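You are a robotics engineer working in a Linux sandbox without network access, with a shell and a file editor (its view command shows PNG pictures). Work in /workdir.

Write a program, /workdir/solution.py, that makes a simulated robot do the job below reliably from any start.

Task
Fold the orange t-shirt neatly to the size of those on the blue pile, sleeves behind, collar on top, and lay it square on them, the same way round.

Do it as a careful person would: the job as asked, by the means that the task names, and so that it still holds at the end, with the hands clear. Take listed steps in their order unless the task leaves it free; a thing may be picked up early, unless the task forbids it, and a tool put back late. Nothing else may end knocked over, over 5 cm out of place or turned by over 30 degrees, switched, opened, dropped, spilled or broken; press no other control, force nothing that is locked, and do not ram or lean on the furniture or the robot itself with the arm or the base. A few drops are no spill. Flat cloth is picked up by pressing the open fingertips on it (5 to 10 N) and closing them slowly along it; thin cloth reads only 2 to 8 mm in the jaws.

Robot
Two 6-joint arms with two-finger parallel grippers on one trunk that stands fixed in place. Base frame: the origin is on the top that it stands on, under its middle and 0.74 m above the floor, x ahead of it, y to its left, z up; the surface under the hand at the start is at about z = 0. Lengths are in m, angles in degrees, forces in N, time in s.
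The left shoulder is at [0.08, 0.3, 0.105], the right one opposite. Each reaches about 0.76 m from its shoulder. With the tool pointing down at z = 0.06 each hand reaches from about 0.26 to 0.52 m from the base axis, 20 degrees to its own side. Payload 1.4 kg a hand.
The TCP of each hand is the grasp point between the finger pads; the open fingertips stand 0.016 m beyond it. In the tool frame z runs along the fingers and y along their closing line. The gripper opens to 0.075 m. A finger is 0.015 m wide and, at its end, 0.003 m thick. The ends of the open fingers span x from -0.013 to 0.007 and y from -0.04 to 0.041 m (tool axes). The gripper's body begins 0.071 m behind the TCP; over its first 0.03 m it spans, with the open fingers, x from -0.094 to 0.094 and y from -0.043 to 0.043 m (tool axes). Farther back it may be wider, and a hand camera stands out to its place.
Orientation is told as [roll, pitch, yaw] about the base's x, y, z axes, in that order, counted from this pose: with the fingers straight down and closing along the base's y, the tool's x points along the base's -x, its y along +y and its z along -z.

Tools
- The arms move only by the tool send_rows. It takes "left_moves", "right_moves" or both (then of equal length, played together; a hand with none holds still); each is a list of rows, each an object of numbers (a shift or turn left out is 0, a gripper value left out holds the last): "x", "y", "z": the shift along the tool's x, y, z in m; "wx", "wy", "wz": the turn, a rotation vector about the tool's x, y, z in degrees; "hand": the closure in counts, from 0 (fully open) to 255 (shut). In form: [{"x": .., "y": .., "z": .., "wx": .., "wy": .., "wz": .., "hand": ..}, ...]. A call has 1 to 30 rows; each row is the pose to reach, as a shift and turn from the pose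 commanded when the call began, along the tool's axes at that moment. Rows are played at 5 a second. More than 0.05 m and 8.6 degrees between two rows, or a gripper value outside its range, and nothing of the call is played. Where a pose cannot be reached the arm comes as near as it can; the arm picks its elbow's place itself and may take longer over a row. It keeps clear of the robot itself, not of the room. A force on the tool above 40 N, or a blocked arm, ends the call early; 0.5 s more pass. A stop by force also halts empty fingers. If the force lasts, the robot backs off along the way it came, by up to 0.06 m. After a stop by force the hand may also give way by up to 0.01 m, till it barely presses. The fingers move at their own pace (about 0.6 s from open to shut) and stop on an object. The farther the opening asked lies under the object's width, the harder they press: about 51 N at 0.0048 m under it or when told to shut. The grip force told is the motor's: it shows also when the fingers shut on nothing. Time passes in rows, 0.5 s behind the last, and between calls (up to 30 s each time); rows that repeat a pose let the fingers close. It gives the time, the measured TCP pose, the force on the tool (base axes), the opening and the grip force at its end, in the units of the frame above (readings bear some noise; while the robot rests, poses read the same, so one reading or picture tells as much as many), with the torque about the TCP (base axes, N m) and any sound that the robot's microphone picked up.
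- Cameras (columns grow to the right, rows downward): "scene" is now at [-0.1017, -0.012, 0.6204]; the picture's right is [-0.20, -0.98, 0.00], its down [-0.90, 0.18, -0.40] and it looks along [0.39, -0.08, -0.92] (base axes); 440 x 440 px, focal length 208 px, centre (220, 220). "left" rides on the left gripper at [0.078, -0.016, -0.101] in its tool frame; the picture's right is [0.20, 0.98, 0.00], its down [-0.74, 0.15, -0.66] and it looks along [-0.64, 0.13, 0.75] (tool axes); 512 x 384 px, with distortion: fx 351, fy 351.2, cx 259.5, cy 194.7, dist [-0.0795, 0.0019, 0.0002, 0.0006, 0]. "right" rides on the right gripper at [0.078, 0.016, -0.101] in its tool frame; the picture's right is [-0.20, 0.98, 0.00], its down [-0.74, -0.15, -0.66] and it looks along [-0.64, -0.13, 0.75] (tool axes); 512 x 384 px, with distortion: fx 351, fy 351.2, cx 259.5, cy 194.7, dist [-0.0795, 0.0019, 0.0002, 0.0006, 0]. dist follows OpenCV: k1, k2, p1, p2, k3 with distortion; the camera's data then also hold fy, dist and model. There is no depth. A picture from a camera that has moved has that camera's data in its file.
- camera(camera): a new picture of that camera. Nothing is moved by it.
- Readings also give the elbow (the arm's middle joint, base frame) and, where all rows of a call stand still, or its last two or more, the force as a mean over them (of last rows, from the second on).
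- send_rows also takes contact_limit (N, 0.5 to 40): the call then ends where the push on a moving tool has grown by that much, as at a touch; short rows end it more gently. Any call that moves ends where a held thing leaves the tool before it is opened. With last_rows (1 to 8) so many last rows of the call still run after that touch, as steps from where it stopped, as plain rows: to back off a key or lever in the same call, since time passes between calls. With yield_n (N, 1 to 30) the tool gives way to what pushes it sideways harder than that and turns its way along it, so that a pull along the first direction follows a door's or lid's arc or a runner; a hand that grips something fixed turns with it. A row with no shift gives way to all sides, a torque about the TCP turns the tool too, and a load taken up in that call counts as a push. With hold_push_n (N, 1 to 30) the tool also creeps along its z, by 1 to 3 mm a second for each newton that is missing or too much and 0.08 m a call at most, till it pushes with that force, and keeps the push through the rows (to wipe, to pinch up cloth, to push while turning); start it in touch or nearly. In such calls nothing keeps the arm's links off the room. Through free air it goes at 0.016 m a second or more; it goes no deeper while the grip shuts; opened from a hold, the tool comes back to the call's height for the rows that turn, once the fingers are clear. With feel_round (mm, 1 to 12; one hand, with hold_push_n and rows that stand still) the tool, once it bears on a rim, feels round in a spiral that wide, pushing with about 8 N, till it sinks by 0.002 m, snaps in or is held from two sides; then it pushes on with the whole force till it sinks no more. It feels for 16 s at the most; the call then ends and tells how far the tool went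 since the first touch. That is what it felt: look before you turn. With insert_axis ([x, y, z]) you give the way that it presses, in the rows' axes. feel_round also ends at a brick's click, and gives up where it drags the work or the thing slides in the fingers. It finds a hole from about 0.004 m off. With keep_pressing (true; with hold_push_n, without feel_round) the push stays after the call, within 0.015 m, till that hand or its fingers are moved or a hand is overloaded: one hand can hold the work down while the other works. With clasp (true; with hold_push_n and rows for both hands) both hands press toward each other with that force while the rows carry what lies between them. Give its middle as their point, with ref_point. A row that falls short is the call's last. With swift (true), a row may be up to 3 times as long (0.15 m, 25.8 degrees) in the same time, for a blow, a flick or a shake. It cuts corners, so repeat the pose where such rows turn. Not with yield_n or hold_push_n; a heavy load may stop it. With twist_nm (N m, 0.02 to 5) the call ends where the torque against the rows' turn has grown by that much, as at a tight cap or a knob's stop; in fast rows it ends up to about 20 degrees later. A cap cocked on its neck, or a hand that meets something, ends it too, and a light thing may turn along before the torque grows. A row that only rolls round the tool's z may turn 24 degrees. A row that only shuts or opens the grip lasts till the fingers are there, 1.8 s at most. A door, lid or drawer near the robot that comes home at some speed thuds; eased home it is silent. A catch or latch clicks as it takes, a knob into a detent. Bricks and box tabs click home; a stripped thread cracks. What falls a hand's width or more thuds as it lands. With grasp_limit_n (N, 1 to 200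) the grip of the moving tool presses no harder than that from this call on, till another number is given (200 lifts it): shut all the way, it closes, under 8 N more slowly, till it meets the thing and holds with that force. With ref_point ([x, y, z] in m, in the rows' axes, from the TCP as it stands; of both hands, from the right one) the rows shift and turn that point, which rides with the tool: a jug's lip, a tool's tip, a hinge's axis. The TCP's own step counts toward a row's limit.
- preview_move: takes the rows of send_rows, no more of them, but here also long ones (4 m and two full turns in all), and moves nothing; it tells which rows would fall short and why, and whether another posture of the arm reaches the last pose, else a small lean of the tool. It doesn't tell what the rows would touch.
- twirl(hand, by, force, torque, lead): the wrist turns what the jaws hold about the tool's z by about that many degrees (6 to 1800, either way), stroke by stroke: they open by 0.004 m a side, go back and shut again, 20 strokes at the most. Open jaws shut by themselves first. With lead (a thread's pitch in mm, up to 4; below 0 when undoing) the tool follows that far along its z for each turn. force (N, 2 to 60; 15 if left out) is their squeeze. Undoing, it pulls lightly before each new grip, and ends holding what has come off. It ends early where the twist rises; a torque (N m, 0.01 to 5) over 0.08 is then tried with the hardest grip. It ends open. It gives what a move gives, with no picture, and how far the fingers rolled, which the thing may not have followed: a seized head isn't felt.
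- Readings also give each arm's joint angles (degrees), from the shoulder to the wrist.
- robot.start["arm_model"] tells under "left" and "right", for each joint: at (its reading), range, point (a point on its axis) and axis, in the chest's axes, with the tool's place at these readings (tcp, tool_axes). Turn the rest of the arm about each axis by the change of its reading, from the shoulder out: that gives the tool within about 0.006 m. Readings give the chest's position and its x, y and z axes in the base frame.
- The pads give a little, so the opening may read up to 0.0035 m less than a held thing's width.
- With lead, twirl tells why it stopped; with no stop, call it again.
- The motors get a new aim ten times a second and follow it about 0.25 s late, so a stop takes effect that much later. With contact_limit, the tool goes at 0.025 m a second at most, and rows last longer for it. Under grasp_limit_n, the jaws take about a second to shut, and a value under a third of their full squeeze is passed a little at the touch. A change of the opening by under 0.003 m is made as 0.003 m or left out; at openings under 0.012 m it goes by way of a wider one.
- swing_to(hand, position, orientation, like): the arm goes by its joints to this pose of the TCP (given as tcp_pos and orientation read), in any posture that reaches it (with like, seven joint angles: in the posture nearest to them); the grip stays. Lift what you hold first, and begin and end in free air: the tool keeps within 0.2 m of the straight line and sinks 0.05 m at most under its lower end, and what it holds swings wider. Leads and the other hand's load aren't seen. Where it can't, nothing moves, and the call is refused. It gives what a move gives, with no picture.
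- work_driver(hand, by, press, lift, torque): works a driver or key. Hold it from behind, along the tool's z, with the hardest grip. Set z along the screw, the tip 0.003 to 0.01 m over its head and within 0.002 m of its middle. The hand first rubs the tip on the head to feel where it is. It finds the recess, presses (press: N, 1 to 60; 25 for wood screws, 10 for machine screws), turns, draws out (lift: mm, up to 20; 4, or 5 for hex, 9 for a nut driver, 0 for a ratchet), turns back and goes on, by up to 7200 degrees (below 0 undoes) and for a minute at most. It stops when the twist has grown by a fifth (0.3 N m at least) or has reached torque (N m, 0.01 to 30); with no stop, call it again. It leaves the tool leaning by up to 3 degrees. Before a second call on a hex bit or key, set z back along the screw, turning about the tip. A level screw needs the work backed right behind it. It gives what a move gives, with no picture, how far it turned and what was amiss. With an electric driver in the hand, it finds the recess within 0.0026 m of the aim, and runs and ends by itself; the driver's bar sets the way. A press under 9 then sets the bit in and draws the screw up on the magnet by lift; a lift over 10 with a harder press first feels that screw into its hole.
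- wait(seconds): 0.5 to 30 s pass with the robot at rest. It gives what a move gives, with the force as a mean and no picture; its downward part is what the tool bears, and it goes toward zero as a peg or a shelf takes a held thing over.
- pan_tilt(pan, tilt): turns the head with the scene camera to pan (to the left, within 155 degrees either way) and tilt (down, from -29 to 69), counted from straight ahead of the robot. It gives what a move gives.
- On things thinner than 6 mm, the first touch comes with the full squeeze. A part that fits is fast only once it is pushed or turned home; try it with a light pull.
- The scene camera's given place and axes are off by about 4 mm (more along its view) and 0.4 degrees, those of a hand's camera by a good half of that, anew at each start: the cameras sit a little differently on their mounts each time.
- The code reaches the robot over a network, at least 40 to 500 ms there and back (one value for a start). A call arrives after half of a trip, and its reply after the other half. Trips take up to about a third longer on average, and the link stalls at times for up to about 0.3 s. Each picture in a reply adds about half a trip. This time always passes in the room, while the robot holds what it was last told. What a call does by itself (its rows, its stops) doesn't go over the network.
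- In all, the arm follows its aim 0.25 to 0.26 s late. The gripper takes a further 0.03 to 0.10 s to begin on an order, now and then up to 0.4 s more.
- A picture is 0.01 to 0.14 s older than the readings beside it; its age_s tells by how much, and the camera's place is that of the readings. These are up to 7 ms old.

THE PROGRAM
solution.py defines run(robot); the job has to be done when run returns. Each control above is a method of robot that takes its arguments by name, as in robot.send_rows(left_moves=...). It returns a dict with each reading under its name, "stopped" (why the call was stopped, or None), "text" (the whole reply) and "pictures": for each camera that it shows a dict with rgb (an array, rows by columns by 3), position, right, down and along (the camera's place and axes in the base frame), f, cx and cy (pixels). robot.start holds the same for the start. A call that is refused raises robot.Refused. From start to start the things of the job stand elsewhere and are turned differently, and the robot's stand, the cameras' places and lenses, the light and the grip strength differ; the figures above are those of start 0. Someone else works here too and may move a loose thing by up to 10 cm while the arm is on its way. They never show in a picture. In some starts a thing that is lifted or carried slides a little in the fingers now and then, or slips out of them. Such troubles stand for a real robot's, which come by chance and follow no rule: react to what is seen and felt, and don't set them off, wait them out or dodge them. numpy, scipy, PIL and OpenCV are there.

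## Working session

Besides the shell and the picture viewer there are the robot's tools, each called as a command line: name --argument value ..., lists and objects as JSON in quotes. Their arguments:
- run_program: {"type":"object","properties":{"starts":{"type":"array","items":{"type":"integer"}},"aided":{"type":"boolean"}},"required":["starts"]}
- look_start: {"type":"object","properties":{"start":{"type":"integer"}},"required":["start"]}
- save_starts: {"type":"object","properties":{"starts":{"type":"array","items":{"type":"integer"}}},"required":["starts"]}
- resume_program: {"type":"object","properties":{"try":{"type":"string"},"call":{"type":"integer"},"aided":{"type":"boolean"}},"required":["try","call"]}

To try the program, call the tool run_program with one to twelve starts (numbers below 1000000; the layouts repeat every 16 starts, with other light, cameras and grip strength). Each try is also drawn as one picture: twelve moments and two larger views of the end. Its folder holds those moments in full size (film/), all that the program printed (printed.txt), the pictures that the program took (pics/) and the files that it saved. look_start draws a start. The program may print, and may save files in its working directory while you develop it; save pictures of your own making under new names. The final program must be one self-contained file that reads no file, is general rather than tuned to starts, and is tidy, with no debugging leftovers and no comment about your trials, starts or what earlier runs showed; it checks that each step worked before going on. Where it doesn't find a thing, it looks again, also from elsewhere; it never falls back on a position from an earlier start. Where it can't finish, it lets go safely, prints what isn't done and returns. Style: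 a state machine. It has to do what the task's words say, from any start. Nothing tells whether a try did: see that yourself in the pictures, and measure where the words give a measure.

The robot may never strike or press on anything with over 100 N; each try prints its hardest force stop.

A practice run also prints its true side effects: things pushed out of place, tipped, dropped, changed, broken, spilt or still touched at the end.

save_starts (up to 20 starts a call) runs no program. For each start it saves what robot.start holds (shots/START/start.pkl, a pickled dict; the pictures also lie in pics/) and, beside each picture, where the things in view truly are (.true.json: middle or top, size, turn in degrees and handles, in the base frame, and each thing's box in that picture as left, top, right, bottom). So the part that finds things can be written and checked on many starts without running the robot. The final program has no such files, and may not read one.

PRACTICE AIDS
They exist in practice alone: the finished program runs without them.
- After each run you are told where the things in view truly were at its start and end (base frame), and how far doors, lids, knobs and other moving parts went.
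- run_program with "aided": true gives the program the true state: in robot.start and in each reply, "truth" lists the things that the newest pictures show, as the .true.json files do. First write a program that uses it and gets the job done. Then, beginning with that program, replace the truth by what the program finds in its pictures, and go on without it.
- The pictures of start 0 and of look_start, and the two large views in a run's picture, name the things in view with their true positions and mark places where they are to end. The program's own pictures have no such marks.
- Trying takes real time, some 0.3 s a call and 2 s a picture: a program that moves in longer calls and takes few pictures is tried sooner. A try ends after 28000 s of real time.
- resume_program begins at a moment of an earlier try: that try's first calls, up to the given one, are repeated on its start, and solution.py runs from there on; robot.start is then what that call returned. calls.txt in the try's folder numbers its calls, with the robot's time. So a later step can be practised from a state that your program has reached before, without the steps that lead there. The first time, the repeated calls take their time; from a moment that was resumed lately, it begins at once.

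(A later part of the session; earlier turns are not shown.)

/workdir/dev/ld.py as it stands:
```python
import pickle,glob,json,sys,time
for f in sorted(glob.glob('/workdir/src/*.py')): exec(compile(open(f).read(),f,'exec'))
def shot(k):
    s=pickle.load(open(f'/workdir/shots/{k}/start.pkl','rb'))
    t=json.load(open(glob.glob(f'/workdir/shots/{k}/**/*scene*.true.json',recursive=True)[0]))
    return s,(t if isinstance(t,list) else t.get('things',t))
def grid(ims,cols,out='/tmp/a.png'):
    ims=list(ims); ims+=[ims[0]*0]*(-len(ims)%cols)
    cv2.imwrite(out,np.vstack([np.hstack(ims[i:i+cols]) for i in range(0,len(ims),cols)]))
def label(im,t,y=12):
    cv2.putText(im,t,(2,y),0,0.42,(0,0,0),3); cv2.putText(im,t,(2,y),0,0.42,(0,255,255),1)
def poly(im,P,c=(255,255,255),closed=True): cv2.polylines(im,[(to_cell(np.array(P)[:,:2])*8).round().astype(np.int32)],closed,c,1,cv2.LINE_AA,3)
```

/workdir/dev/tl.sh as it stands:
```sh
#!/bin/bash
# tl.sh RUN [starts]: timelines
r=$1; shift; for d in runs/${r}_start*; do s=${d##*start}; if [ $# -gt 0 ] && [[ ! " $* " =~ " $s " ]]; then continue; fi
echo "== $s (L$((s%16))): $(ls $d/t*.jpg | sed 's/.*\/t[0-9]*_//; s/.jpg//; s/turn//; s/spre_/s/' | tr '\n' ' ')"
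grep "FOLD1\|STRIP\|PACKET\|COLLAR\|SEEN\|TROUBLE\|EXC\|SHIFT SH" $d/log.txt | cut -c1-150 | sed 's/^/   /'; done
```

```bash
cd /workdir; sed -i 's/COLLAR\\|SEEN/COLLAR\\|LEARN\\|TRUE\\|leant\\|SEEN/' dev/tl.sh; dev/tl.sh 109 | sed 's/array//g' | cut -c1-420
```

```text
== 240 (L0): s0.28D 32_0.73U 54_0.90U 32_0.67U 23_0.88U 12_1.07U fold_1.07U second_0.70 12_0.70D s0.71U s0.58D 23_0.83D s0.80D s0.65U s0.50D 23_0.72D 01_0.94D 32_0.77U s0.74D 30_0.92U 23_1.11U 12_1.07U fold_1.19U second_0.79 strip crossed packet packet packet s0.39D s0.32D 
   #111 t229 FOLD1 fit 0.70 edge [0.096 0.054] sleeve -0.248 0.115 hem -0.142 0.407
   #322 t648 FOLD1 fit 0.79 edge [0.066 0.062] sleeve -0.239 0.096 hem -0.154 0.425
   #332 t667 STRIP [ 0.294 -0.15 ] 110.0 0.416 x 0.167 fill 0.98 over 0.011
   #348 t696 PACKET 0.220 x 0.167 fill 0.97 over 0.008 print True miss 0.493 off [0.149 0.273] turn -102
   #348 t696 COLLAR 0.006
   #353 t715 PACKET 0.226 x 0.169 fill 0.98 over 0.006 print True miss 0.332 off [-0.117  0.244] turn -34
   #353 t715 COLLAR 0.011
   #361 t737 SEEN (([-0.002, -0.025]), '3')
   #361 t737 TRUE mid [ 0.012 -0.017] turn 10 size 0.190 x 0.152 neck [-0.091 -0.022] top 0.1 pile [0.266, 0.238] -60.0
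   #363 t742 SEEN (([ 0.   , -0.004]), '7')
   #363 t742 TRUE mid [0.014 0.   ] turn 11 size 0.185 x 0.153 neck [-0.085 -0.004] top 0.094 pile [0.266, 0.238] -60.0
   #365 t747 SEEN None
   #365 t747 TRUE mid [0.011 0.007] turn 7 size 0.164 x 0.169 neck [-0.078  0.011] top 0.093 pile [0.266, 0.238] -60.0
   #368 t752 PACKET 0.215 x 0.176 fill 0.95 over 0.010 print True miss 0.033 off [0.014 0.006] turn 7
   #368 t752 COLLAR 0.019
   #368 t752 LEARN [0.009 0.004 0.073] 0.16812788026145115
== 242 (L2): s0.31D s0.33D 32_0.64U 21_1.23D 10_0.84D 23_0.77D 30_0.98U fold_0.98U second_0.70 s0.70D 54_0.69U 23_0.88D 30_0.96U fold_1.18U second_0.81 second_0.83 strip crossed packet packet packet packet s0.41D s0.35D s0.45D s0.83U s0.69D s0.69U 23_0.68D s0.67U 54_0.69U 23_0.80D 
   #15 t53 TROUBLE a move ended early: stopped in row 8 (left hand): the force on the tool passed its limit at 40 N (the readings are from after the stop
   #123 t238 FOLD1 fit 0.70 edge [0.083 0.059] sleeve -0.249 0.109 hem -0.167 0.363
   #201 t365 FOLD1 fit 0.81 edge [0.083 0.094] sleeve -0.246 0.107 hem -0.159 0.424
   #213 t384 TROUBLE the fingers keep closing on nothing
   #217 t388 FOLD1 fit 0.83 edge [0.087 0.095] sleeve -0.246 0.109 hem -0.157 0.423
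   #230 t410 STRIP [0.317 0.171] -118.0 0.419 x 0.173 fill 0.98 over 0.010
   #245 t436 PACKET 0.225 x 0.181 fill 0.96 over 0.012 print True miss 0.530 off [-0.142  0.297] turn -112
   #245 t436 COLLAR 0.002
   #250 t453 PACKET 0.222 x 0.189 fill 0.94 over 0.009 print True miss 0.445 off [-0.157  0.274] turn -72
   #250 t453 COLLAR 0.001
   #262 t488 TROUBLE the fingers keep closing on nothing
   #266 t493 PACKET 0.223 x 0.194 fill 0.95 over 0.010 print True miss 0.467 off [-0.143  0.276] turn -81
   #266 t493 COLLAR 0.015
   #281 t532 SEEN (([0.017, 0.006]), '-2')
   #281 t532 TRUE mid [-0.016 -0.013] turn 5 size 0.208 x 0.169 neck [-0.117 -0.042] top 0.088 pile [0.365, -0.209] 78.0
   #283 t535 SEEN (([0.019, 0.004]), '-3')
   #283 t535 TRUE mid [0.007 0.008] turn -10 size 0.165 x 0.223 neck [-0.116 -0.043] top 0.088 pile [0.365, -0.209] 78.0
   #285 t538 SEEN (([0.016, 0.003]), '-3')
   #285 t538 TRUE mid [-0.013 -0.016] turn 5 size 0.207 x 0.171 neck [-0.112 -0.045] top 0.083 pile [0.365, -0.209] 78.0
   #289 t544 PACKET 0.240 x 0.211 fill 0.91 over 0.015 print True miss 0.021 off [-0.002  0.006] turn -2
   #289 t544 COLLAR 0.002
   #289 t544 LEARN [-0.001  0.004 -0.021] 0.155
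== 243 (L3): s0.30D s0.75D 30_0.77U fold_1.12U second_0.82 strip crossed packet packet packet 
   #67 t153 FOLD1 fit 0.82 edge [0.077 0.088] sleeve -0.245 0.120 hem -0.165 0.425
   #80 t177 STRIP [0.31  0.207] -116.0 0.418 x 0.180 fill 0.98 over 0.010
   #95 t206 PACKET 0.217 x 0.182 fill 1.00 over 0.010 print True miss 0.518 off [-0.11   0.297] turn -103
   #95 t206 COLLAR 0.004
   #100 t224 PACKET 0.219 x 0.182 fill 0.98 over 0.010 print True miss 0.342 off [-0.144  0.255] turn -36
   #100 t224 COLLAR 0.008
   #108 t249 SEEN (([ 0.005, -0.001]), '-3')
   #108 t249 TRUE mid [-0.002 -0.004] turn -0 size 0.170 x 0.189 neck [-0.101 -0.015] top 0.096 pile [0.352, -0.151] 81.0
   #111 t255 PACKET 0.218 x 0.191 fill 0.97 over 0.006 print True miss 0.009 off [ 0.003 -0.005] turn 0
   #111 t255 COLLAR 0.013
== 245 (L5): s0.31D s0.81D s0.40D s0.63D s0.53D 23_0.61U s0.81U s0.77U s0.99D s0.51U s0.40D s0.42D s0.81D s0.62U s0.73D s0.96D s0.76D s0.74U s0.36U s1.05D s0.90D s0.70D 23_0.72U s0.90U s0.43D s0.82D s0.51D s0.89D s0.63D s0.50D 
   #322 t608 TROUBLE a move ended early: it fell short
== 248 (L8): s0.30D s0.44D s0.60D 54_0.86U 23_0.86D 30_0.97U fold_1.15U second_0.82 strip crossed packet packet packet s0.42D s0.44D s0.53D 32_0.62D s0.66D s0.75U 45_0.79D 23_0.92D 21_1.00D 30_1.09D fold_0.85U second_0.81 strip crossed packet packet packet s0.36D s0.40U 
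   #19 t44 TROUBLE a move ended early: stopped in row 18 (right hand): the held thing left the tool; the commanded pose is now the measured one
   #118 t194 FOLD1 fit 0.82 edge [0.085 0.096] sleeve -0.246 0.105 hem -0.162 0.425
   #128 t210 STRIP [0.306 0.235] -96.0 0.428 x 0.181 fill 1.00 over 0.010
   #147 t244 PACKET 0.215 x 0.179 fill 0.99 over 0.012 print True miss 0.468 off [0.163 0.244] turn -108
   #147 t244 COLLAR 0.006
   #147 t244 TROUBLE the hands cannot carry the shirt to the pile
   #150 t276 PACKET 0.215 x 0.179 fill 0.99 over 0.012 print True miss 0.467 off [0.163 0.243] turn -108
   #150 t276 COLLAR 0.005
   #150 t276 TROUBLE the hands cannot carry the shirt to the pile
   #153 t308 PACKET 0.215 x 0.179 fill 0.99 over 0.012 print True miss 0.468 off [0.163 0.243] turn -108
   #153 t308 COLLAR 0.007
   #153 t308 TROUBLE the hands cannot carry the shirt to the pile
   #317 t615 FOLD1 fit 0.81 edge [0.077 0.09 ] sleeve -0.240 0.112 hem -0.159 0.429
   #327 t630 STRIP [0.3   0.238] -94.0 0.430 x 0.181 fill 0.99 over 0.013
   #342 t656 PACKET 0.220 x 0.184 fill 0.98 over 0.008 print True miss 0.486 off [0.153 0.257] turn -110
   #342 t656 COLLAR 0.010
   #342 t656 TROUBLE the hands cannot carry the shirt to the pile
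   #345 t688 PACKET 0.220 x 0.184 fill 0.98 over 0.008 print True miss 0.486 off [0.153 0.257] turn -110
   #345 t688 COLLAR 0.010
   #345 t688 TROUBLE the hands cannot carry the shirt to the pile
   #348 t720 PACKET 0.220 x 0.184 fill 0.98 over 0.010 print True miss 0.487 off [0.153 0.257] turn -110
   #348 t720 COLLAR 0.011
   #348 t720 TROUBLE the hands cannot carry the shirt to the pile
== 249 (L9): s0.30D s0.39D s0.36D s0.52D s0.51D 23_0.82U 30_0.89U fold_0.84U second_0.80 strip strip strip s0.50D s0.55D s0.50D 54_0.91U 32_0.65U s0.63U 23_0.85U 30_0.86U fold_1.04U second_0.83 strip crossed packet packet packet 
   #25 t68 TROUBLE a move ended early: stopped in row 10 (right hand): the held thing left the tool; the commanded pose is now the measured one
   #128 t243 FOLD1 fit 0.80 edge [0.076 0.075] sleeve -0.245 0.106 hem -0.157 0.426
   #138 t260 STRIP [0.27 0.21] -104.0 0.420 x 0.169 fill 0.99 over 0.009
   #149 t279 TROUBLE a move ended early: stopped in row 10 (left hand): the held thing left the tool; the commanded pose is now the measured one
   #155 t286 STRIP [0.269 0.087] -101.0 0.414 x 0.173 fill 0.99 over 0.011
   #155 t286 TROUBLE the hands cannot fold the strip where it lies
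   #158 t289 STRIP [0.269 0.087] -101.0 0.414 x 0.173 fill 0.99 over 0.011
   #158 t289 TROUBLE the hands cannot fold the strip where it lies
   #229 t411 TROUBLE a move ended early: stopped in row 19 (left hand): the held thing left the tool; the commanded pose is now the measured one
   #296 t524 FOLD1 fit 0.83 edge [0.099 0.083] sleeve -0.247 0.108 hem -0.157 0.423
   #306 t542 STRIP [0.281 0.209] -103.0 0.424 x 0.176 fill 1.00 over 0.011
   #322 t568 PACKET 0.222 x 0.177 fill 0.98 over 0.011 print True miss 0.480 off [-0.11   0.268] turn -95
   #322 t568 COLLAR 0.023
   #327 t586 PACKET 0.218 x 0.178 fill 0.98 over 0.005 print True miss 0.299 off [-0.142  0.235] turn -26
   #327 t586 COLLAR 0.018
   #335 t606 SEEN (([0.003, 0.   ]), '-5')
   #335 t606 TRUE mid [-0.002  0.006] turn -4 size 0.168 x 0.181 neck [-0.1    0.019] top 0.098 pile [0.33, -0.161] 80.0
   #337 t610 SEEN (([0.003, 0.002]), '-3')
   #337 t610 TRUE mid [-0.004  0.004] turn 1 size 0.173 x 0.177 neck [-0.098  0.014] top 0.099 pile [0.33, -0.161] 80.0
   #340 t615 PACKET 0.223 x 0.188 fill 0.97 over 0.006 print True miss 0.013 off [0.003 0.001] turn -4
   #340 t615 COLLAR 0.004
== 251 (L11): s0.33D 54_0.90D 23_0.91D 54_1.29U 32_0.69U 12_1.02U fold_1.31U second_0.84 strip crossed packet packet packet s0.42U s0.34D 32_0.67U s0.72D 23_0.93D s0.33D 45_0.69D 23_0.93D 03_1.05D 12_1.02D fold_1.07U s0.39D 54_0.81U 23_0.93D 54_0.97U 23_0.97D 12_1.01U fold_1.16U second_0.89 strip crossed packet packet 
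   #117 t216 FOLD1 fit 0.84 edge [0.092 0.075] sleeve -0.243 0.109 hem -0.158 0.427
   #127 t233 STRIP [ 0.279 -0.068] 119.0 0.428 x 0.172 fill 0.99 over 0.014
   #143 t262 PACKET 0.239 x 0.172 fill 0.97 over 0.010 print True miss 0.381 off [-0.188  0.265] turn 44
   #143 t262 COLLAR 0.012
   #148 t278 PACKET 0.240 x 0.172 fill 0.97 over 0.011 print True miss 0.294 off [-0.24   0.161] turn 30
   #148 t278 COLLAR 0.010
   #156 t298 SEEN None
   #156 t298 TRUE mid [-0.019  0.003] turn 5 size 0.176 x 0.185 neck [-0.121 -0.025] top 0.109 pile [0.587, 0.073] 165.0
   #159 t303 PACKET 0.253 x 0.208 fill 0.94 over 0.016 print True miss 0.033 off [-0.002 -0.012] turn -6
   #159 t303 COLLAR 0.029
   #159 t303 LEARN [-0.001 -0.007 -0.058] 0.15538203059168867
   #225 t424 TROUBLE a move ended early: stopped in row 6 (right hand): the held thing left the tool; the commanded pose is now the measured one
   #325 t589 TROUBLE a move ended early: stopped in row 15 (right hand): the held thing left the tool; the commanded pose is now the measured one
   #443 t777 FOLD1 fit 0.89 edge [0.079 0.082] sleeve -0.245 0.110 hem -0.156 0.424
   #453 t794 STRIP [ 0.279 -0.063] 120.0 0.427 x 0.173 fill 0.99 over 0.012
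   #469 t822 PACKET 0.236 x 0.180 fill 0.94 over 0.012 print True miss 0.374 off [-0.211  0.258] turn 45
   #469 t822 COLLAR 0.008
   #478 t846 SEEN None
   #478 t846 TRUE mid [-0.024  0.006] turn 11 size 0.179 x 0.197 neck [-0.122 -0.017] top 0.096 pile [0.588, 0.074] 166.0
   #481 t850 PACKET 0.235 x 0.225 fill 0.97 over 0.014 print True miss 0.025 off [-0.013 -0.003] turn 2
   #481 t850 COLLAR 0.011
   #481 t850 LEARN [-0.009 -0.009 -0.037] 0.155
== 253 (L13): s0.31D 01_0.68D s0.71U 32_0.71D s0.74D s0.51D 21_1.03D 30_0.97D fold_0.97U second_0.78 strip crossed packet packet packet s0.36D s0.47D 32_0.71D s0.59D s0.65D s0.62U 45_0.71D 23_0.92D 21_0.89D 21_0.98D s0.85D 30_1.26U fold_0.97U second_0.81 strip crossed packet packet packet packet 
   #138 t238 FOLD1 fit 0.78 edge [0.074 0.08 ] sleeve -0.235 0.135 hem -0.161 0.419
   #148 t253 STRIP [0.245 0.077] -104.0 0.421 x 0.169 fill 0.99 over 0.008
   #164 t278 PACKET 0.230 x 0.178 fill 0.98 over 0.008 print True miss 0.589 off [0.084 0.349] turn -125
   #164 t278 COLLAR 0.018
   #169 t299 PACKET 0.231 x 0.178 fill 0.96 over 0.008 print True miss 0.398 off [0.064 0.309] turn -36
   #169 t299 COLLAR 0.003
   #178 t322 SEEN (([0.003, 0.   ]), '3')
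   #178 t322 TRUE mid [0.006 0.016] turn -1 size 0.176 x 0.192 neck [-0.115  0.015] top 0.092 pile [0.278, -0.29] 110.0
   #181 t327 PACKET 0.232 x 0.214 fill 0.95 over 0.013 print True miss 0.035 off [-0.001  0.011] turn -6
   #181 t327 COLLAR 0.024
   #181 t327 LEARN [-0.     0.006 -0.063] 0.155
   #365 t627 FOLD1 fit 0.81 edge [0.067 0.072] sleeve -0.238 0.119 hem -0.157 0.427
   #375 t642 STRIP [0.234 0.077] -105.0 0.417 x 0.163 fill 0.98 over 0.012
   #390 t668 PACKET 0.236 x 0.168 fill 0.99 over 0.009 print True miss 0.630 off [0.089 0.392] turn -132
   #390 t668 COLLAR 0.003
   #395 t687 PACKET 0.236 x 0.170 fill 0.98 over 0.009 print True miss 0.443 off [0.066 0.314] turn -49
   #395 t687 COLLAR 0.010
   #400 t706 PACKET 0.237 x 0.170 fill 0.98 over 0.009 print True miss 0.363 off [0.068 0.311] turn -18
   #400 t706 COLLAR 0.017
   #409 t730 SEEN (([ 0.006, -0.002]), '-2')
   #409 t730 TRUE mid [0.003 0.003] turn 1 size 0.183 x 0.173 neck [-0.108 -0.007] top 0.095 pile [0.278, -0.29] 110.0
   #412 t734 PACKET 0.234 x 0.195 fill 0.96 over 0.011 print True miss 0.010 off [ 0.004 -0.001] turn 2
   #412 t734 COLLAR 0.030
== 255 (L15): s0.29D 45_0.72D 23_0.64D 21_1.16D 30_1.13D fold_0.96U second_0.85 strip crossed packet packet packet 
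   #33 t76 TROUBLE a move ended early: it fell short
   #100 t186 FOLD1 fit 0.85 edge [0.078 0.079] sleeve -0.241 0.114 hem -0.159 0.427
   #110 t202 STRIP [0.276 0.205] -103.0 0.424 x 0.178 fill 0.99 over 0.009
   #129 t236 PACKET 0.216 x 0.176 fill 1.00 over 0.009 print True miss 0.504 off [-0.031  0.282] turn -105
   #129 t236 COLLAR 0.008
   #134 t252 PACKET 0.219 x 0.176 fill 0.98 over 0.006 print True miss 0.357 off [-0.078  0.272] turn -35
   #134 t252 COLLAR 0.008
   #143 t272 SEEN (([0., 0.]), '0')
   #143 t272 TRUE mid [0.001 0.006] turn 7 size 0.167 x 0.196 neck [-0.113 -0.009] top 0.09 pile [0.286, -0.184] 89.0
   #146 t277 PACKET 0.213 x 0.211 fill 0.95 over 0.010 print True miss 0.017 off [-0.007 -0.002] turn -1
   #146 t277 COLLAR 0.025
== 264 (L8): s0.30D s0.60D s0.55D 54_0.99U 23_0.92D 30_0.81U fold_1.05U second_0.82 strip crossed packet packet packet s0.37D s0.43D s0.44D s0.53U 01_0.82D 32_0.75U 21_0.92D 30_1.03D fold_0.98U second_0.80 strip crossed packet packet packet packet s0.36D s0.45D s0.46D s0.54D s0.33D 45_0.83D 23_0.93D 
   #115 t194 FOLD1 fit 0.82 edge [0.089 0.082] sleeve -0.243 0.107 hem -0.154 0.425
   #125 t212 STRIP [0.304 0.257] -91.0 0.428 x 0.182 fill 0.99 over 0.009
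   #144 t246 PACKET 0.219 x 0.186 fill 0.99 over 0.011 print True miss 0.490 off [0.19  0.265] turn -105
   #144 t246 COLLAR 0.005
   #149 t262 PACKET 0.216 x 0.187 fill 0.99 over 0.013 print True miss 0.353 off [0.167 0.236] turn -50
   #149 t262 COLLAR 0.001
   #158 t286 SEEN (([0.002, 0.001]), '1')
   #158 t286 TRUE mid [-0.005  0.009] turn 1 size 0.162 x 0.208 neck [-0.099  0.016] top 0.086 pile [0.226, -0.108] 109.0
   #161 t290 PACKET 0.208 x 0.225 fill 0.96 over 0.012 print True miss 0.031 off [-0.001  0.009] turn -2
   #161 t290 COLLAR 0.009
   #161 t290 LEARN [-0.001  0.005 -0.021] 0.155
   #286 t504 FOLD1 fit 0.80 edge [0.083 0.096] sleeve -0.238 0.121 hem -0.162 0.424
   #296 t522 STRIP [0.3   0.242] -95.0 0.427 x 0.177 fill 0.99 over 0.011
   #313 t550 PACKET 0.217 x 0.187 fill 0.99 over 0.009 print True miss 0.476 off [0.146 0.242] turn -117
   #313 t550 COLLAR 0.025
   #318 t567 PACKET 0.209 x 0.190 fill 0.99 over 0.006 print True miss 0.369 off [0.157 0.25 ] turn -52
   #318 t567 COLLAR 0.013
   #323 t587 PACKET 0.208 x 0.186 fill 0.99 over 0.004 print True miss 0.329 off [0.152 0.238] turn -40
   #323 t587 COLLAR 0.005
   #332 t611 SEEN (([ 0.002, -0.001]), '0')
   #332 t611 TRUE mid [-0.01  -0.002] turn 1 size 0.150 x 0.196 neck [-0.093  0.021] top 0.09 pile [0.226, -0.108] 109.0
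   #335 t615 PACKET 0.198 x 0.210 fill 0.96 over 0.010 print True miss 0.019 off [-0.001  0.   ] turn 1
   #335 t615 COLLAR 0.003
   #335 t615 LEARN [-0.002  0.006 -0.01 ] 0.155
== 267 (L11): s0.32D s0.41D 54_0.69U 23_0.95D 54_1.14U 23_0.93D 54_1.05U 23_0.74D 10_1.01U 21_0.81D 30_1.01D 23_0.97U 54_1.16U 23_0.89D s0.85U s0.63D s0.67D s0.48U 23_1.02U 12_1.10U fold_1.23U second_0.88 strip crossed packet packet packet packet s0.37U s0.44D s0.42D s0.53D 54_0.67U 23_0.61D 
   #16 t46 TROUBLE a move ended early: stopped in row 12 (right hand): the held thing left the tool; the commanded pose is now the measured one
   #314 t553 FOLD1 fit 0.88 edge [0.089 0.077] sleeve -0.241 0.111 hem -0.160 0.426
   #324 t570 STRIP [ 0.307 -0.075] 124.0 0.421 x 0.168 fill 1.00 over 0.012
   #340 t599 PACKET 0.231 x 0.173 fill 0.99 over 0.010 print True miss 0.368 off [-0.203  0.238] turn 51
   #340 t599 COLLAR 0.005
   #345 t612 PACKET 0.232 x 0.173 fill 0.99 over 0.012 print True miss 0.308 off [-0.254  0.171] turn 29
   #345 t612 COLLAR 0.006
   #351 t622 TROUBLE a move ended early: stopped in row 2 (right hand): the force on the tool passed its limit at 40 N (the readings are from after the s
   #357 t630 PACKET 0.230 x 0.176 fill 0.98 over 0.011 print True miss 0.290 off [-0.244  0.18 ] turn 24
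   #357 t630 COLLAR 0.010
   #365 t650 SEEN None
   #365 t650 TRUE mid [-0.005  0.006] turn 7 size 0.184 x 0.186 neck [-0.115 -0.016] top 0.098 pile [0.587, 0.073] 165.0
   #368 t654 PACKET 0.240 x 0.211 fill 0.93 over 0.014 print True miss 0.025 off [-0.002 -0.006] turn -4
   #368 t654 COLLAR 0.026
   #368 t654 LEARN [-0.001 -0.003 -0.042] 0.155
   #387 t688 TROUBLE a move ended early: it fell short
== 269 (L13): s0.30D s0.64D s0.46D 54_0.81U 32_0.79U 30_0.99U s0.91U s0.47U 21_0.81D 30_1.19D fold_0.93U second_0.84 strip crossed packet packet packet s0.38D s0.47U s0.43D s0.58D s0.82U 32_0.60U s0.60D 45_0.70D 23_0.85D s0.70D 45_0.96D 23_0.92D 
   #166 t337 FOLD1 fit 0.84 edge [0.074 0.102] sleeve -0.240 0.112 hem -0.165 0.436
   #176 t355 STRIP [0.249 0.086] -105.0 0.424 x 0.187 fill 0.98 over 0.012
   #191 t383 PACKET 0.230 x 0.193 fill 0.97 over 0.010 print True miss 0.587 off [0.094 0.343] turn -129
   #191 t383 COLLAR 0.010
   #196 t407 PACKET 0.230 x 0.195 fill 0.97 over 0.013 print True miss 0.444 off [0.12  0.312] turn -55
   #196 t407 COLLAR 0.020
   #211 t450 SEEN (([0.001, 0.009]), '-3')
   #211 t450 TRUE mid [-0.003  0.013] turn 6 size 0.187 x 0.207 neck [-0.118 -0.027] top 0.089 pile [0.277, -0.289] 109.0
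   #213 t454 SEEN (([-0.001,  0.008]), '-4')
   #213 t454 TRUE mid [-0.002  0.012] turn 6 size 0.185 x 0.203 neck [-0.118 -0.028] top 0.085 pile [0.277, -0.289] 109.0
   #215 t458 SEEN (([0.003, 0.005]), '-3')
   #215 t458 TRUE mid [-0.     0.007] turn 6 size 0.177 x 0.207 neck [-0.112 -0.034] top 0.086 pile [0.277, -0.289] 109.0
   #219 t466 PACKET 0.233 x 0.218 fill 0.95 over 0.013 print True miss 0.020 off [0.004 0.004] turn -0
   #219 t466 COLLAR 0.051
   #219 t466 LEARN [ 0.002  0.003 -0.005] 0.155
   #223 t473 SHIFT SHARE 0.6
```

```bash
cd /workdir; cat dev/onp.py | head -40; python3 dev/onp.py 109 230 b 240 242 251 253 255 264 267 269
```

```text
# onp.py RUN size [starts]: the packet before the carry, each SEEN picture and the result on the pile (pile's collar down)
exec(open('/workdir/dev/ld.py').read()); import re,os
run,S,mode=sys.argv[1],int(sys.argv[2]),sys.argv[3]; ims=[]
ds=[d for r in run.split(',') for d in sorted(glob.glob(f'/workdir/runs/{r}_*'),key=lambda d:int(d.split('start')[1])) if len(sys.argv)<5 or d.split('start')[1] in sys.argv[4:]]
def crop(d,n,ctr,ax,z,P=None,txt=''):
    c=pickle.load(open(d+'/cam%03d.pkl'%n,'rb')); p=c['pic']; t=[x for x in c['truth'] or [] if 'orange' in x['name']]; R=0.165
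    if ctr is None: m=orange_patch(top_view(p,z)); ctr=MAP_XY[m].mean(0); ax=enclosing_oblong(MAP_XY[m][::3],np.array(t[0]['neck'])[:2]-ctr).axis
    g=np.linspace(-R,R,S); XY=ctr+g[:,None,None]*ax+g[None,:,None]*left_of(ax)
    px=project(p,np.dstack([XY,np.full((S,S),z)]))-0.5; im=cv2.remap(np.ascontiguousarray(p['rgb'][...,::-1]),px.astype(np.float32),None,cv2.INTER_LANCZOS4)
    im=np.clip(im*(225/np.percentile(im[...,2],85)),0,255).astype(np.uint8); f=lambda q:tuple(int(v) for v in (np.array([left_of(ax),ax])@(np.array(q[:2])-ctr)+R)/(2*R)*S)
    if P is not None: cv2.polylines(im,[np.array([f(q) for q in P.corners()])],True,(255,255,255),1)
    if t:
        for q,col in zip(t[0]['own_corners']+[t[0]['neck']],[(0,255,0)]*2+[(255,255,0)]*2+[(255,0,255)]): cv2.circle(im,f(q),2,col,-1)
    label(im,'s%s #%d %s'%(d.split('start')[1],n,txt)+(' t%.0f'%(1000*t[0]['top_z']) if t else '')); return im
for d in ds:
    L=open(d+'/log.txt').read().split('\n'); P=None; last=None; seen=[]
    for l in L:
        m=re.search(r' pile \[\s*(\S+)\s+(\S+?)\s*\] (\S+) (\S+) (\S+)',l)
        if m and 'TRUE' not in l: v=[float(x) for x in m.groups()]; P=Oblong(v[:2],direction(np.radians(v[2])),v[3],v[4])
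        if ' SEEN ' in l: seen.append(int(l[1:].split()[0]))
        if ' PACKET ' in l:
            n=int(l[1:].split()[0]); miss=float(l.split('miss ')[1].split()[0])
            if miss<0.15:
                row=[crop(d,last,None,None,0.014)] if 'b' in mode and last else []
                if 's' in mode: row+=[crop(d,k,P.centre,P.axis,0.056,P,'seen') for k in seen]
                row+=[crop(d,n,P.centre,P.axis,0.056,P,'m%.0f'%(1000*miss))]
                if 's' in mode: row=row+[0*row[0]]*(5-len(row))
                ims+=row; seen=[]
            last=n
grid(ims,min(len(ims),5 if 's' in mode else 1780//S))
```

View /tmp/a.png

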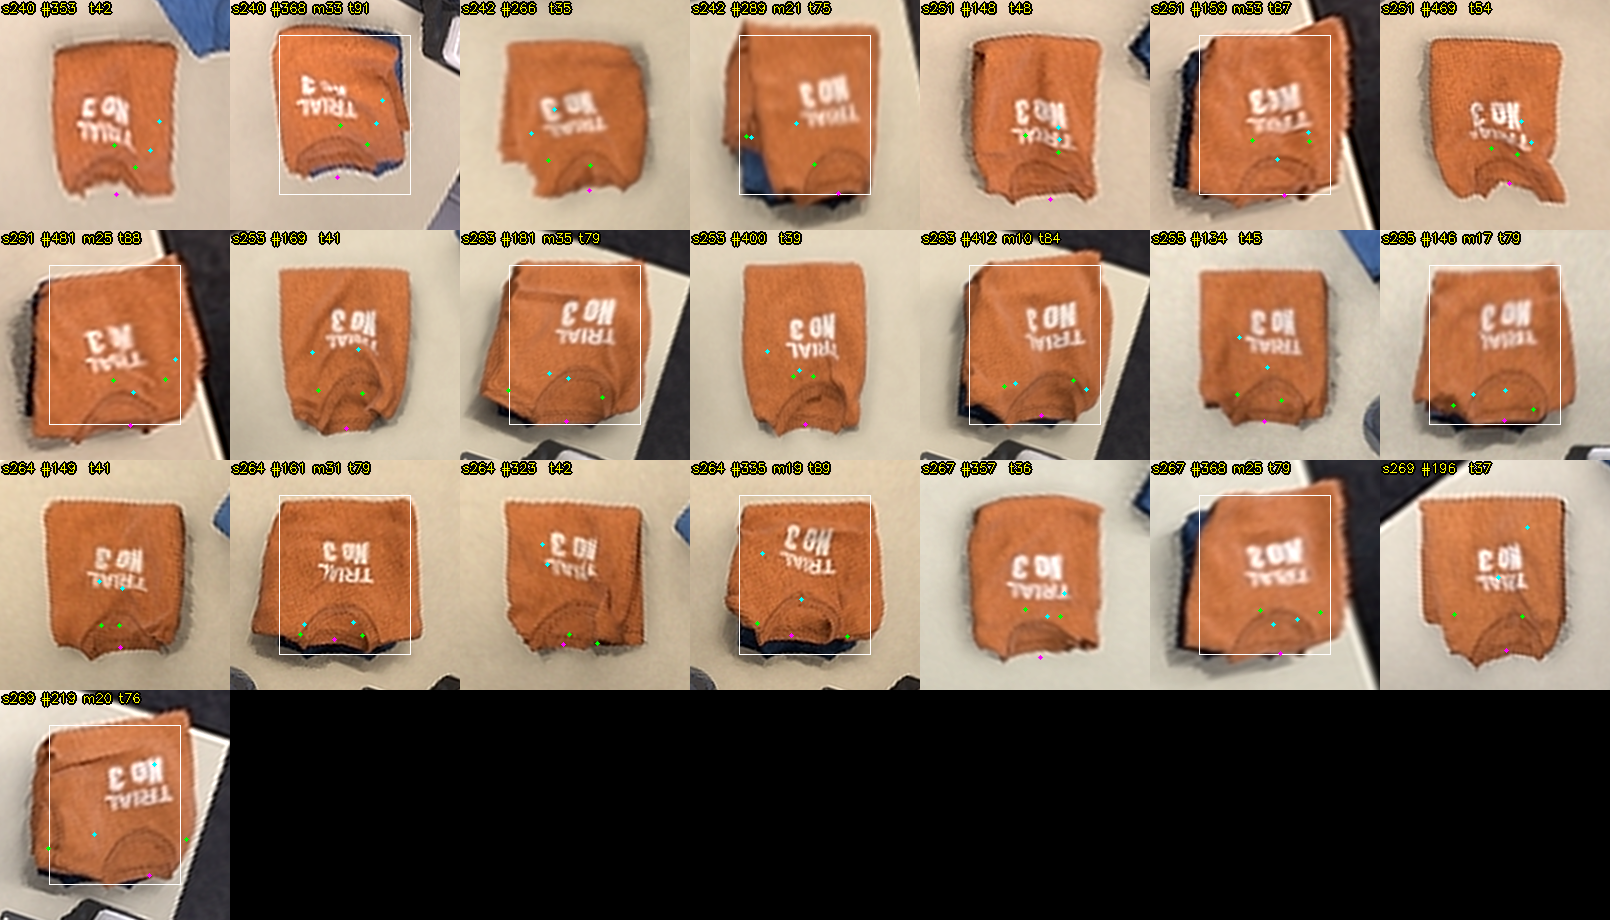

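```bash
cd /workdir; cat dev/sheet.py | head -20; python3 dev/sheet.py 109 't*.jpg' 295 245; grep "FIT\|holds\|fold?\|pile \[" runs/109_start245/log.txt | sed 's/np.float64//g' | cut -c1-170 | grep -v "fold?" | head -70
```

```text
import sys,glob,cv2,numpy as np,re
# sheet.py RUN pattern width starts... : one row per start
run,pat,w=sys.argv[1],sys.argv[2],int(sys.argv[3]); starts=sys.argv[4:] or sorted((d.split('start')[-1] for d in glob.glob(f'/workdir/runs/{run}_*')),key=int)
cols=1760//w; cells=[]
for s in starts:
    fs=[f for f in sorted(glob.glob(f'/workdir/runs/{run}_*start{s}/t*.jpg')) if re.search(pat,f.split('/')[-1])]
    row=[]
    for f in fs:
        im=cv2.imread(f); h=int(w*0.72); k=min(w/im.shape[1],h/im.shape[0]); im=cv2.resize(im,None,fx=k,fy=k,interpolation=cv2.INTER_AREA if k<1 else cv2.INTER_CUBIC)[:h,:w]
        c=np.zeros((h,w,3),np.uint8); c[:im.shape[0],:im.shape[1]]=im
        t=f's{s} '+f.split('/')[-1][1:-4]; cv2.putText(c,t,(2,12),0,0.45,(0,0,0),3); cv2.putText(c,t,(2,12),0,0.45,(0,255,255),1); row.append(c)
    cells.append(row)
n=max(map(len,cells)); blank=np.zeros((int(w*0.72),w,3),np.uint8)
if n<=cols//2 or n==1:
    flat=[c for r in cells for c in r+[blank]*(n-len(r))]; cols=cols//n*n
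else:
    cols=min(cols,n); flat=[c for r in cells for c in r+[blank]*(-len(r)%cols)]
flat+=[blank]*(-len(flat)%cols)
cv2.imwrite('/tmp/a.png',np.vstack([np.hstack(flat[i:i+cols]) for i in range(0,len(flat),cols)]))
#5 t5 pile [ 0.313 -0.231] 158.0 0.229 0.189 0.41400000000000003 {'left': (0.39199999999999996), 'right': (0.4580000000000001)} {'left': (0.502), 'right': (0.568000000000
#5 t5 FIT 0.31 up 0 exp 0 [0.55, 0.0, 1.0, 1.0, 0.65, 0.0] hem 1.00
#5 t5 holds {} doubts {}
#24 t62 FIT 0.81 up 0 exp 0 [1.0, 1.0, 0.0, 0.29, 1.0, 1.0] hem 0.35
#24 t62 holds {} doubts {1: 0.0, 4: 0.0, 5: 0.0}
#37 t84 FIT 0.40 up 0 exp 0 [0.45, 0.0, 0.0, 0.71, 0.0, 0.0] hem 0.19
#37 t84 holds {} doubts {}
#51 t109 FIT 0.63 up 0 exp 0 [0.45, 0.82, 1.0, 0.35, 0.0, 1.0] hem 1.00
#51 t109 holds {} doubts {2: 0.0}
#66 t133 FIT 0.53 up 0 exp 0 [0.0, 0.0, 1.0, 1.0, 0.0, 0.5] hem 1.00
#66 t133 holds {} doubts {}
#79 t158 FIT 0.61 up 1 exp 0 [1.0, 1.0, 1.0, 0.88, 0.0, 1.0] hem 1.00
#79 t158 holds {(2, 3): 11.6} doubts {2: 0.0, 3: 0.0}
#94 t195 FIT 0.81 up 1 exp 1 [1.0, 1.0, 0.12, 0.29, 0.59, 1.0] hem 0.00
#94 t195 holds {} doubts {0: 0.0, 1: 0.0, 2: 1.5, 3: 0.0, 4: 0.0}
#107 t217 FIT 0.77 up 1 exp 0 [1.0, 1.0, 0.65, 0.0, 0.76, 1.0] hem 0.08
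#107 t217 holds {} doubts {0: 0.0, 1: 0.0, 4: 0.0, 5: 0.0}
#120 t240 FIT 0.99 up 0 exp 0 [0.0, 0.0, 1.0, 1.0, 0.65, 0.44] hem 1.00
#120 t240 holds {} doubts {2: 0.0, 3: 0.0, 4: 0.0, 5: 0.0}
#130 t262 FIT 0.51 up 1 exp 0 [0.73, 1.0, 0.0, 1.0, 1.0, 0.62] hem 0.65
#130 t262 holds {} doubts {}
#142 t287 FIT 0.40 up 0 exp 0 [1.0, 1.0, 0.0, 0.0, 1.0, 0.06] hem 0.00
#142 t287 holds {} doubts {}
#155 t312 FIT 0.42 up 0 exp 0 [0.0, 1.0, 0.65, 1.0, 0.0, 0.19] hem 1.00
#155 t312 holds {} doubts {}
#168 t338 FIT 0.81 up 0 exp 0 [0.0, 0.0, 0.76, 1.0, 0.0, 0.19] hem 1.00
#168 t338 holds {} doubts {2: 0.0, 3: 0.0, 5: 0.0}
#181 t361 FIT 0.62 up 1 exp 0 [0.0, 1.0, 0.35, 0.0, 0.0, 1.0] hem 0.00
#181 t361 holds {} doubts {}
#194 t386 FIT 0.73 up 0 exp 0 [1.0, 0.0, 0.65, 1.0, 0.35, 0.25] hem 1.00
#194 t386 holds {} doubts {0: 0.0, 3: 0.0, 4: 0.0}
#209 t410 FIT 0.96 up 0 exp 0 [0.0, 0.0, 1.0, 1.0, 0.76, 0.38] hem 1.00
#209 t410 holds {} doubts {2: 0.0, 3: 0.0, 4: 0.0, 5: 0.0}
#222 t434 FIT 0.76 up 0 exp 0 [1.0, 0.0, 1.0, 0.47, 0.94, 0.0] hem 1.00
#222 t434 holds {} doubts {0: 0.0, 2: 0.0, 4: 0.0}
#238 t460 FIT 0.74 up 1 exp 0 [1.0, 1.0, 0.0, 0.12, 1.0, 0.56] hem 0.00
#238 t460 holds {} doubts {0: 0.0, 1: 0.0, 4: 0.0, 5: 0.0}
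#251 t484 FIT 0.36 up 1 exp 0 [0.73, 0.0, 0.18, 0.35, 0.53, 0.0] hem 0.03
#251 t484 holds {} doubts {}
#270 t513 FIT 1.05 up 0 exp 0 [0.0, 0.0, 1.0, 1.0, 0.71, 0.81] hem 1.00
#270 t513 holds {} doubts {2: 0.0, 3: 0.0, 4: 0.0, 5: 0.0}
#283 t535 FIT 0.90 up 0 exp 0 [0.0, 0.0, 1.0, 1.0, 0.76, 0.75] hem 1.00
#283 t535 holds {} doubts {2: 0.0, 3: 0.0, 4: 0.0, 5: 0.8}
#296 t557 FIT 0.70 up 0 exp 0 [0.0, 0.0, 1.0, 0.94, 0.82, 0.94] hem 1.00
#296 t557 holds {} doubts {4: 0.0, 5: 0.0}
#309 t582 FIT 0.72 up 1 exp 0 [1.0, 1.0, 0.94, 1.0, 0.18, 1.0] hem 1.00
#309 t582 holds {(2, 3): 11.6} doubts {2: 0.0, 3: 0.0, 4: 0.2}
#327 t614 FIT 0.90 up 1 exp 0 [1.0, 1.0, 0.18, 0.29, 0.12, 1.0] hem 0.00
#327 t614 holds {} doubts {0: 0.0, 1: 0.0, 2: 0.7, 3: 0.0, 4: 0.0, 5: 0.0}
#340 t637 FIT 0.43 up 0 exp 0 [0.73, 0.0, 0.41, 0.59, 0.06, 0.0] hem 0.95
#340 t637 holds {} doubts {}
#356 t662 FIT 0.82 up 0 exp 0 [0.0, 0.0, 1.0, 1.0, 0.71, 0.25] hem 1.00
#356 t662 holds {} doubts {2: 0.0, 3: 0.0, 4: 0.0, 5: 0.0}
#369 t685 FIT 0.51 up 0 exp 0 [0.45, 1.0, 0.0, 0.0, 0.0, 1.0] hem 0.00
#369 t685 holds {} doubts {}
#382 t711 FIT 0.89 up 0 exp 0 [1.0, 0.0, 1.0, 0.35, 1.0, 0.69] hem 0.97
#382 t711 holds {} doubts {0: 0.0, 2: 0.0, 3: 0.0, 4: 0.0}
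#395 t735 FIT 0.63 up 0 exp 0 [0.0, 0.18, 1.0, 0.35, 0.29, 1.0] hem 0.97
#395 t735 holds {} doubts {2: 0.0}
#408 t760 FIT 0.50 up 0 exp 0 [0.0, 1.0, 0.24, 1.0, 0.0, 1.0] hem 0.92
#408 t760 holds {} doubts {}
```

View /tmp/a.png

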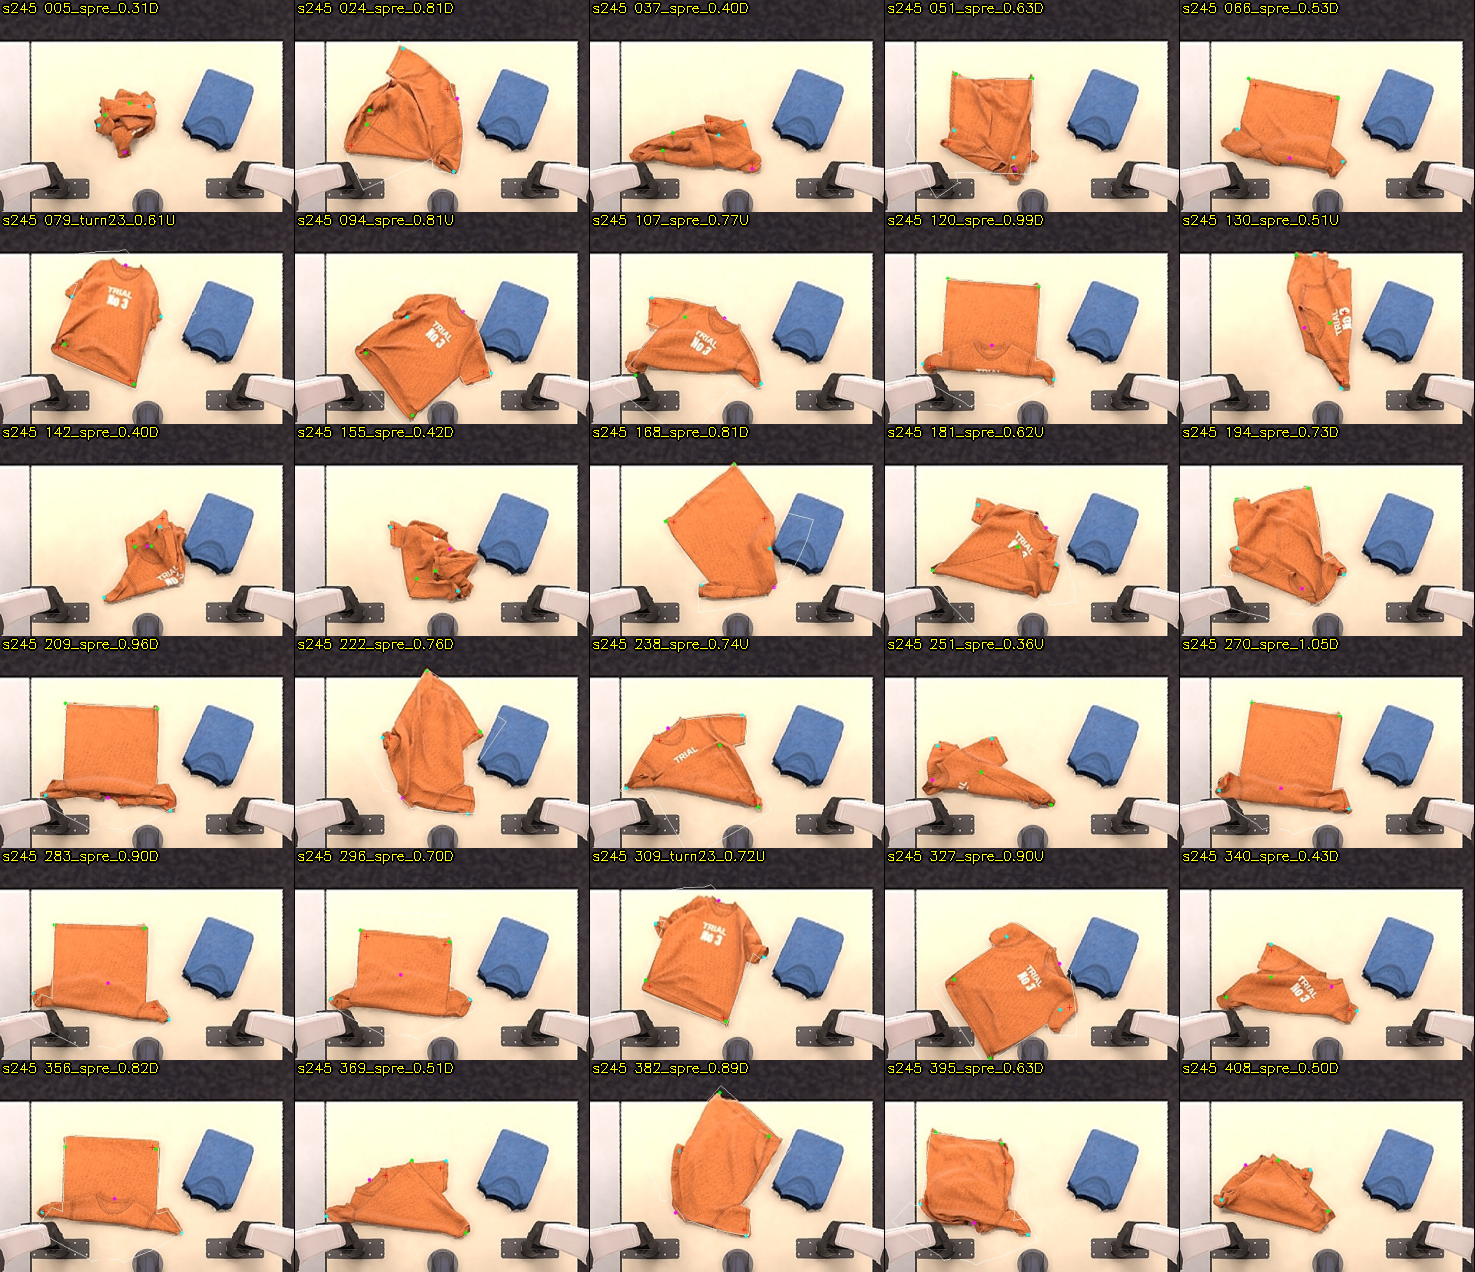

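```bash
cd /workdir; grep "no carry\|pile \[\|flips" runs/109_start248/log.txt | sed 's/np.float64//g' | head -36 | cut -c1-190; grep "CARRY\|pile \[" runs/109_start264/log.txt | grep -v TRUE| cut -c1-200
```

```text
#5 t5 pile [ 0.215 -0.115] -161.0 0.229 0.189 0.5640000000000001 {'left': (0.492), 'right': (0.374)} {'left': (0.602), 'right': (0.484)}
#147 t244 no carry left [0.28 0.18] -26.0 [0.245 0.22  0.005 0.02 ] the hands cannot carry the shirt from there
#147 t244 no carry left [0.32 0.18] -26.0 [0.245 0.22  0.005 0.02 ] the hands cannot carry the shirt from there
#147 t244 no carry left [0.28 0.18] -26.0 [0.245 0.19  0.005 0.02 ] the hands cannot carry the shirt from there
#147 t244 no carry left [0.24 0.18] -16.0 [0.245 0.22  0.005 0.02 ] the hands cannot carry the shirt from there
#147 t244 no carry left [0.32 0.18] -26.0 [0.245 0.19  0.005 0.02 ] the hands cannot carry the shirt from there
#147 t244 no carry left [0.3  0.18] -46.0 [0.245 0.22  0.005 0.02 ] the hands cannot carry the shirt from there
#147 t244 no carry left [0.24 0.18] -16.0 [0.245 0.19  0.005 0.02 ] the hands cannot carry the shirt from there
#147 t244 no carry left [0.28 0.22] -26.0 [0.245 0.22  0.005 0.02 ] the hands cannot carry the shirt from there
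#147 t244 no carry left [0.3  0.18] -6.0 [0.245 0.22  0.005 0.02 ] the hands cannot carry the shirt from there
#147 t244 no carry left [0.3  0.18] -46.0 [0.245 0.19  0.005 0.02 ] the hands cannot carry the shirt from there
#147 t244 no carry left [0.36 0.18] -36.0 [0.245 0.22  0.005 0.02 ] the hands cannot carry the shirt from there
#147 t244 no carry left [0.28 0.22] -26.0 [0.245 0.19  0.005 0.02 ] the hands cannot carry the shirt from there
#147 t244 no carry left [0.26 0.16] -46.0 [0.245 0.22  0.005 0.02 ] the hands cannot carry the shirt from there
#147 t244 no carry left [0.3  0.18] -6.0 [0.245 0.19  0.005 0.02 ] the hands cannot carry the shirt from there
#147 t244 no carry left [0.36 0.16] -16.0 [0.245 0.22  0.005 0.02 ] the hands cannot carry the shirt from there
#147 t244 no carry left [0.36 0.18] -36.0 [0.245 0.19  0.005 0.02 ] the hands cannot carry the shirt from there
#147 t244 no carry left [0.4  0.14] -36.0 [0.245 0.22  0.005 0.02 ] the hands cannot carry the shirt from there
#147 t244 no carry left [0.26 0.16] -46.0 [0.245 0.19  0.005 0.02 ] the hands cannot carry the shirt from there
#147 t244 no carry 0 [0.31  0.152] -94.0 [0.245 0.22  0.005 0.02 ] the hands cannot carry the shirt from there
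#147 t244 no carry left [0.36 0.16] -16.0 [0.245 0.19  0.005 0.02 ] the hands cannot carry the shirt from there
#147 t244 no carry left [0.28 0.22] -46.0 [0.245 0.22  0.005 0.02 ] the hands cannot carry the shirt from there
#147 t244 no carry left [0.4  0.14] -36.0 [0.245 0.19  0.005 0.02 ] the hands cannot carry the shirt from there
#147 t244 no carry left [0.32 0.22] -36.0 [0.245 0.22  0.005 0.02 ] the hands cannot carry the shirt from there
#147 t244 no carry 0 [0.31  0.152] -94.0 [0.245 0.19  0.005 0.02 ] the hands cannot carry the shirt from there
#147 t244 no carry left [0.34 0.18] -56.0 [0.245 0.22  0.005 0.02 ] the hands cannot carry the shirt from there
#147 t244 no carry left [0.28 0.22] -46.0 [0.245 0.19  0.005 0.02 ] the hands cannot carry the shirt from there
#147 t244 no carry left [0.32 0.22] -36.0 [0.245 0.19  0.005 0.02 ] the hands cannot carry the shirt from there
#147 t244 no carry left [0.26 0.18] 4.0 [0.245 0.22  0.005 0.02 ] the hands cannot carry the shirt from there
#147 t244 no carry left [0.34 0.18] -56.0 [0.245 0.19  0.005 0.02 ] the hands cannot carry the shirt from there
#147 t244 no carry left [0.38 0.16] -56.0 [0.245 0.22  0.005 0.02 ] the hands cannot carry the shirt from there
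#150 t276 no carry left [0.28 0.18] -26.0 [0.245 0.22  0.005 0.02 ] the hands cannot carry the shirt from there
#150 t276 no carry left [0.32 0.18] -26.0 [0.245 0.22  0.005 0.02 ] the hands cannot carry the shirt from there
#150 t276 no carry left [0.28 0.18] -26.0 [0.245 0.19  0.005 0.02 ] the hands cannot carry the shirt from there
#150 t276 no carry left [0.24 0.18] -16.0 [0.245 0.22  0.005 0.02 ] the hands cannot carry the shirt from there
#150 t276 no carry left [0.32 0.18] -26.0 [0.245 0.19  0.005 0.02 ] the hands cannot carry the shirt from there
#5 t5 pile [ 0.22 -0.11] -162.0 0.229 0.189 0.552 {'left': np.float64(0.5), 'right': np.float64(0.366)} {'left': np.float64(0.61), 'right': np.float64(0.476)}
#144 t246 CARRY left [0.3  0.16] -22.0 z [0.245 0.19  0.005 0.02 ] cost 6.2 (carry 4.7, as is 6.2) tilts [35, 9] tries 3
#149 t262 CARRY 0 [0.303 0.166] -32.0 z [0.245 0.19  0.005 0.02 ] cost 4.9 (carry 4.9, as is 4.6) tilts [40, 8] tries 1
#313 t550 CARRY left [0.28 0.18] -20.0 z [0.245 0.19  0.005 0.02 ] cost 6.3 (carry 4.7, as is 6.8) tilts [35, 9] tries 2
#318 t567 CARRY left [0.28 0.14] -0.0 z [0.245 0.19  0.005 0.02 ] cost 5.8 (carry 4.5, as is 4.7) tilts [35, 9] tries 5
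#323 t587 CARRY 0 [0.288 0.164] -22.0 z [0.245 0.19  0.005 0.02 ] cost 4.7 (carry 4.7, as is 4.5) tilts [40, 8] tries 1
```

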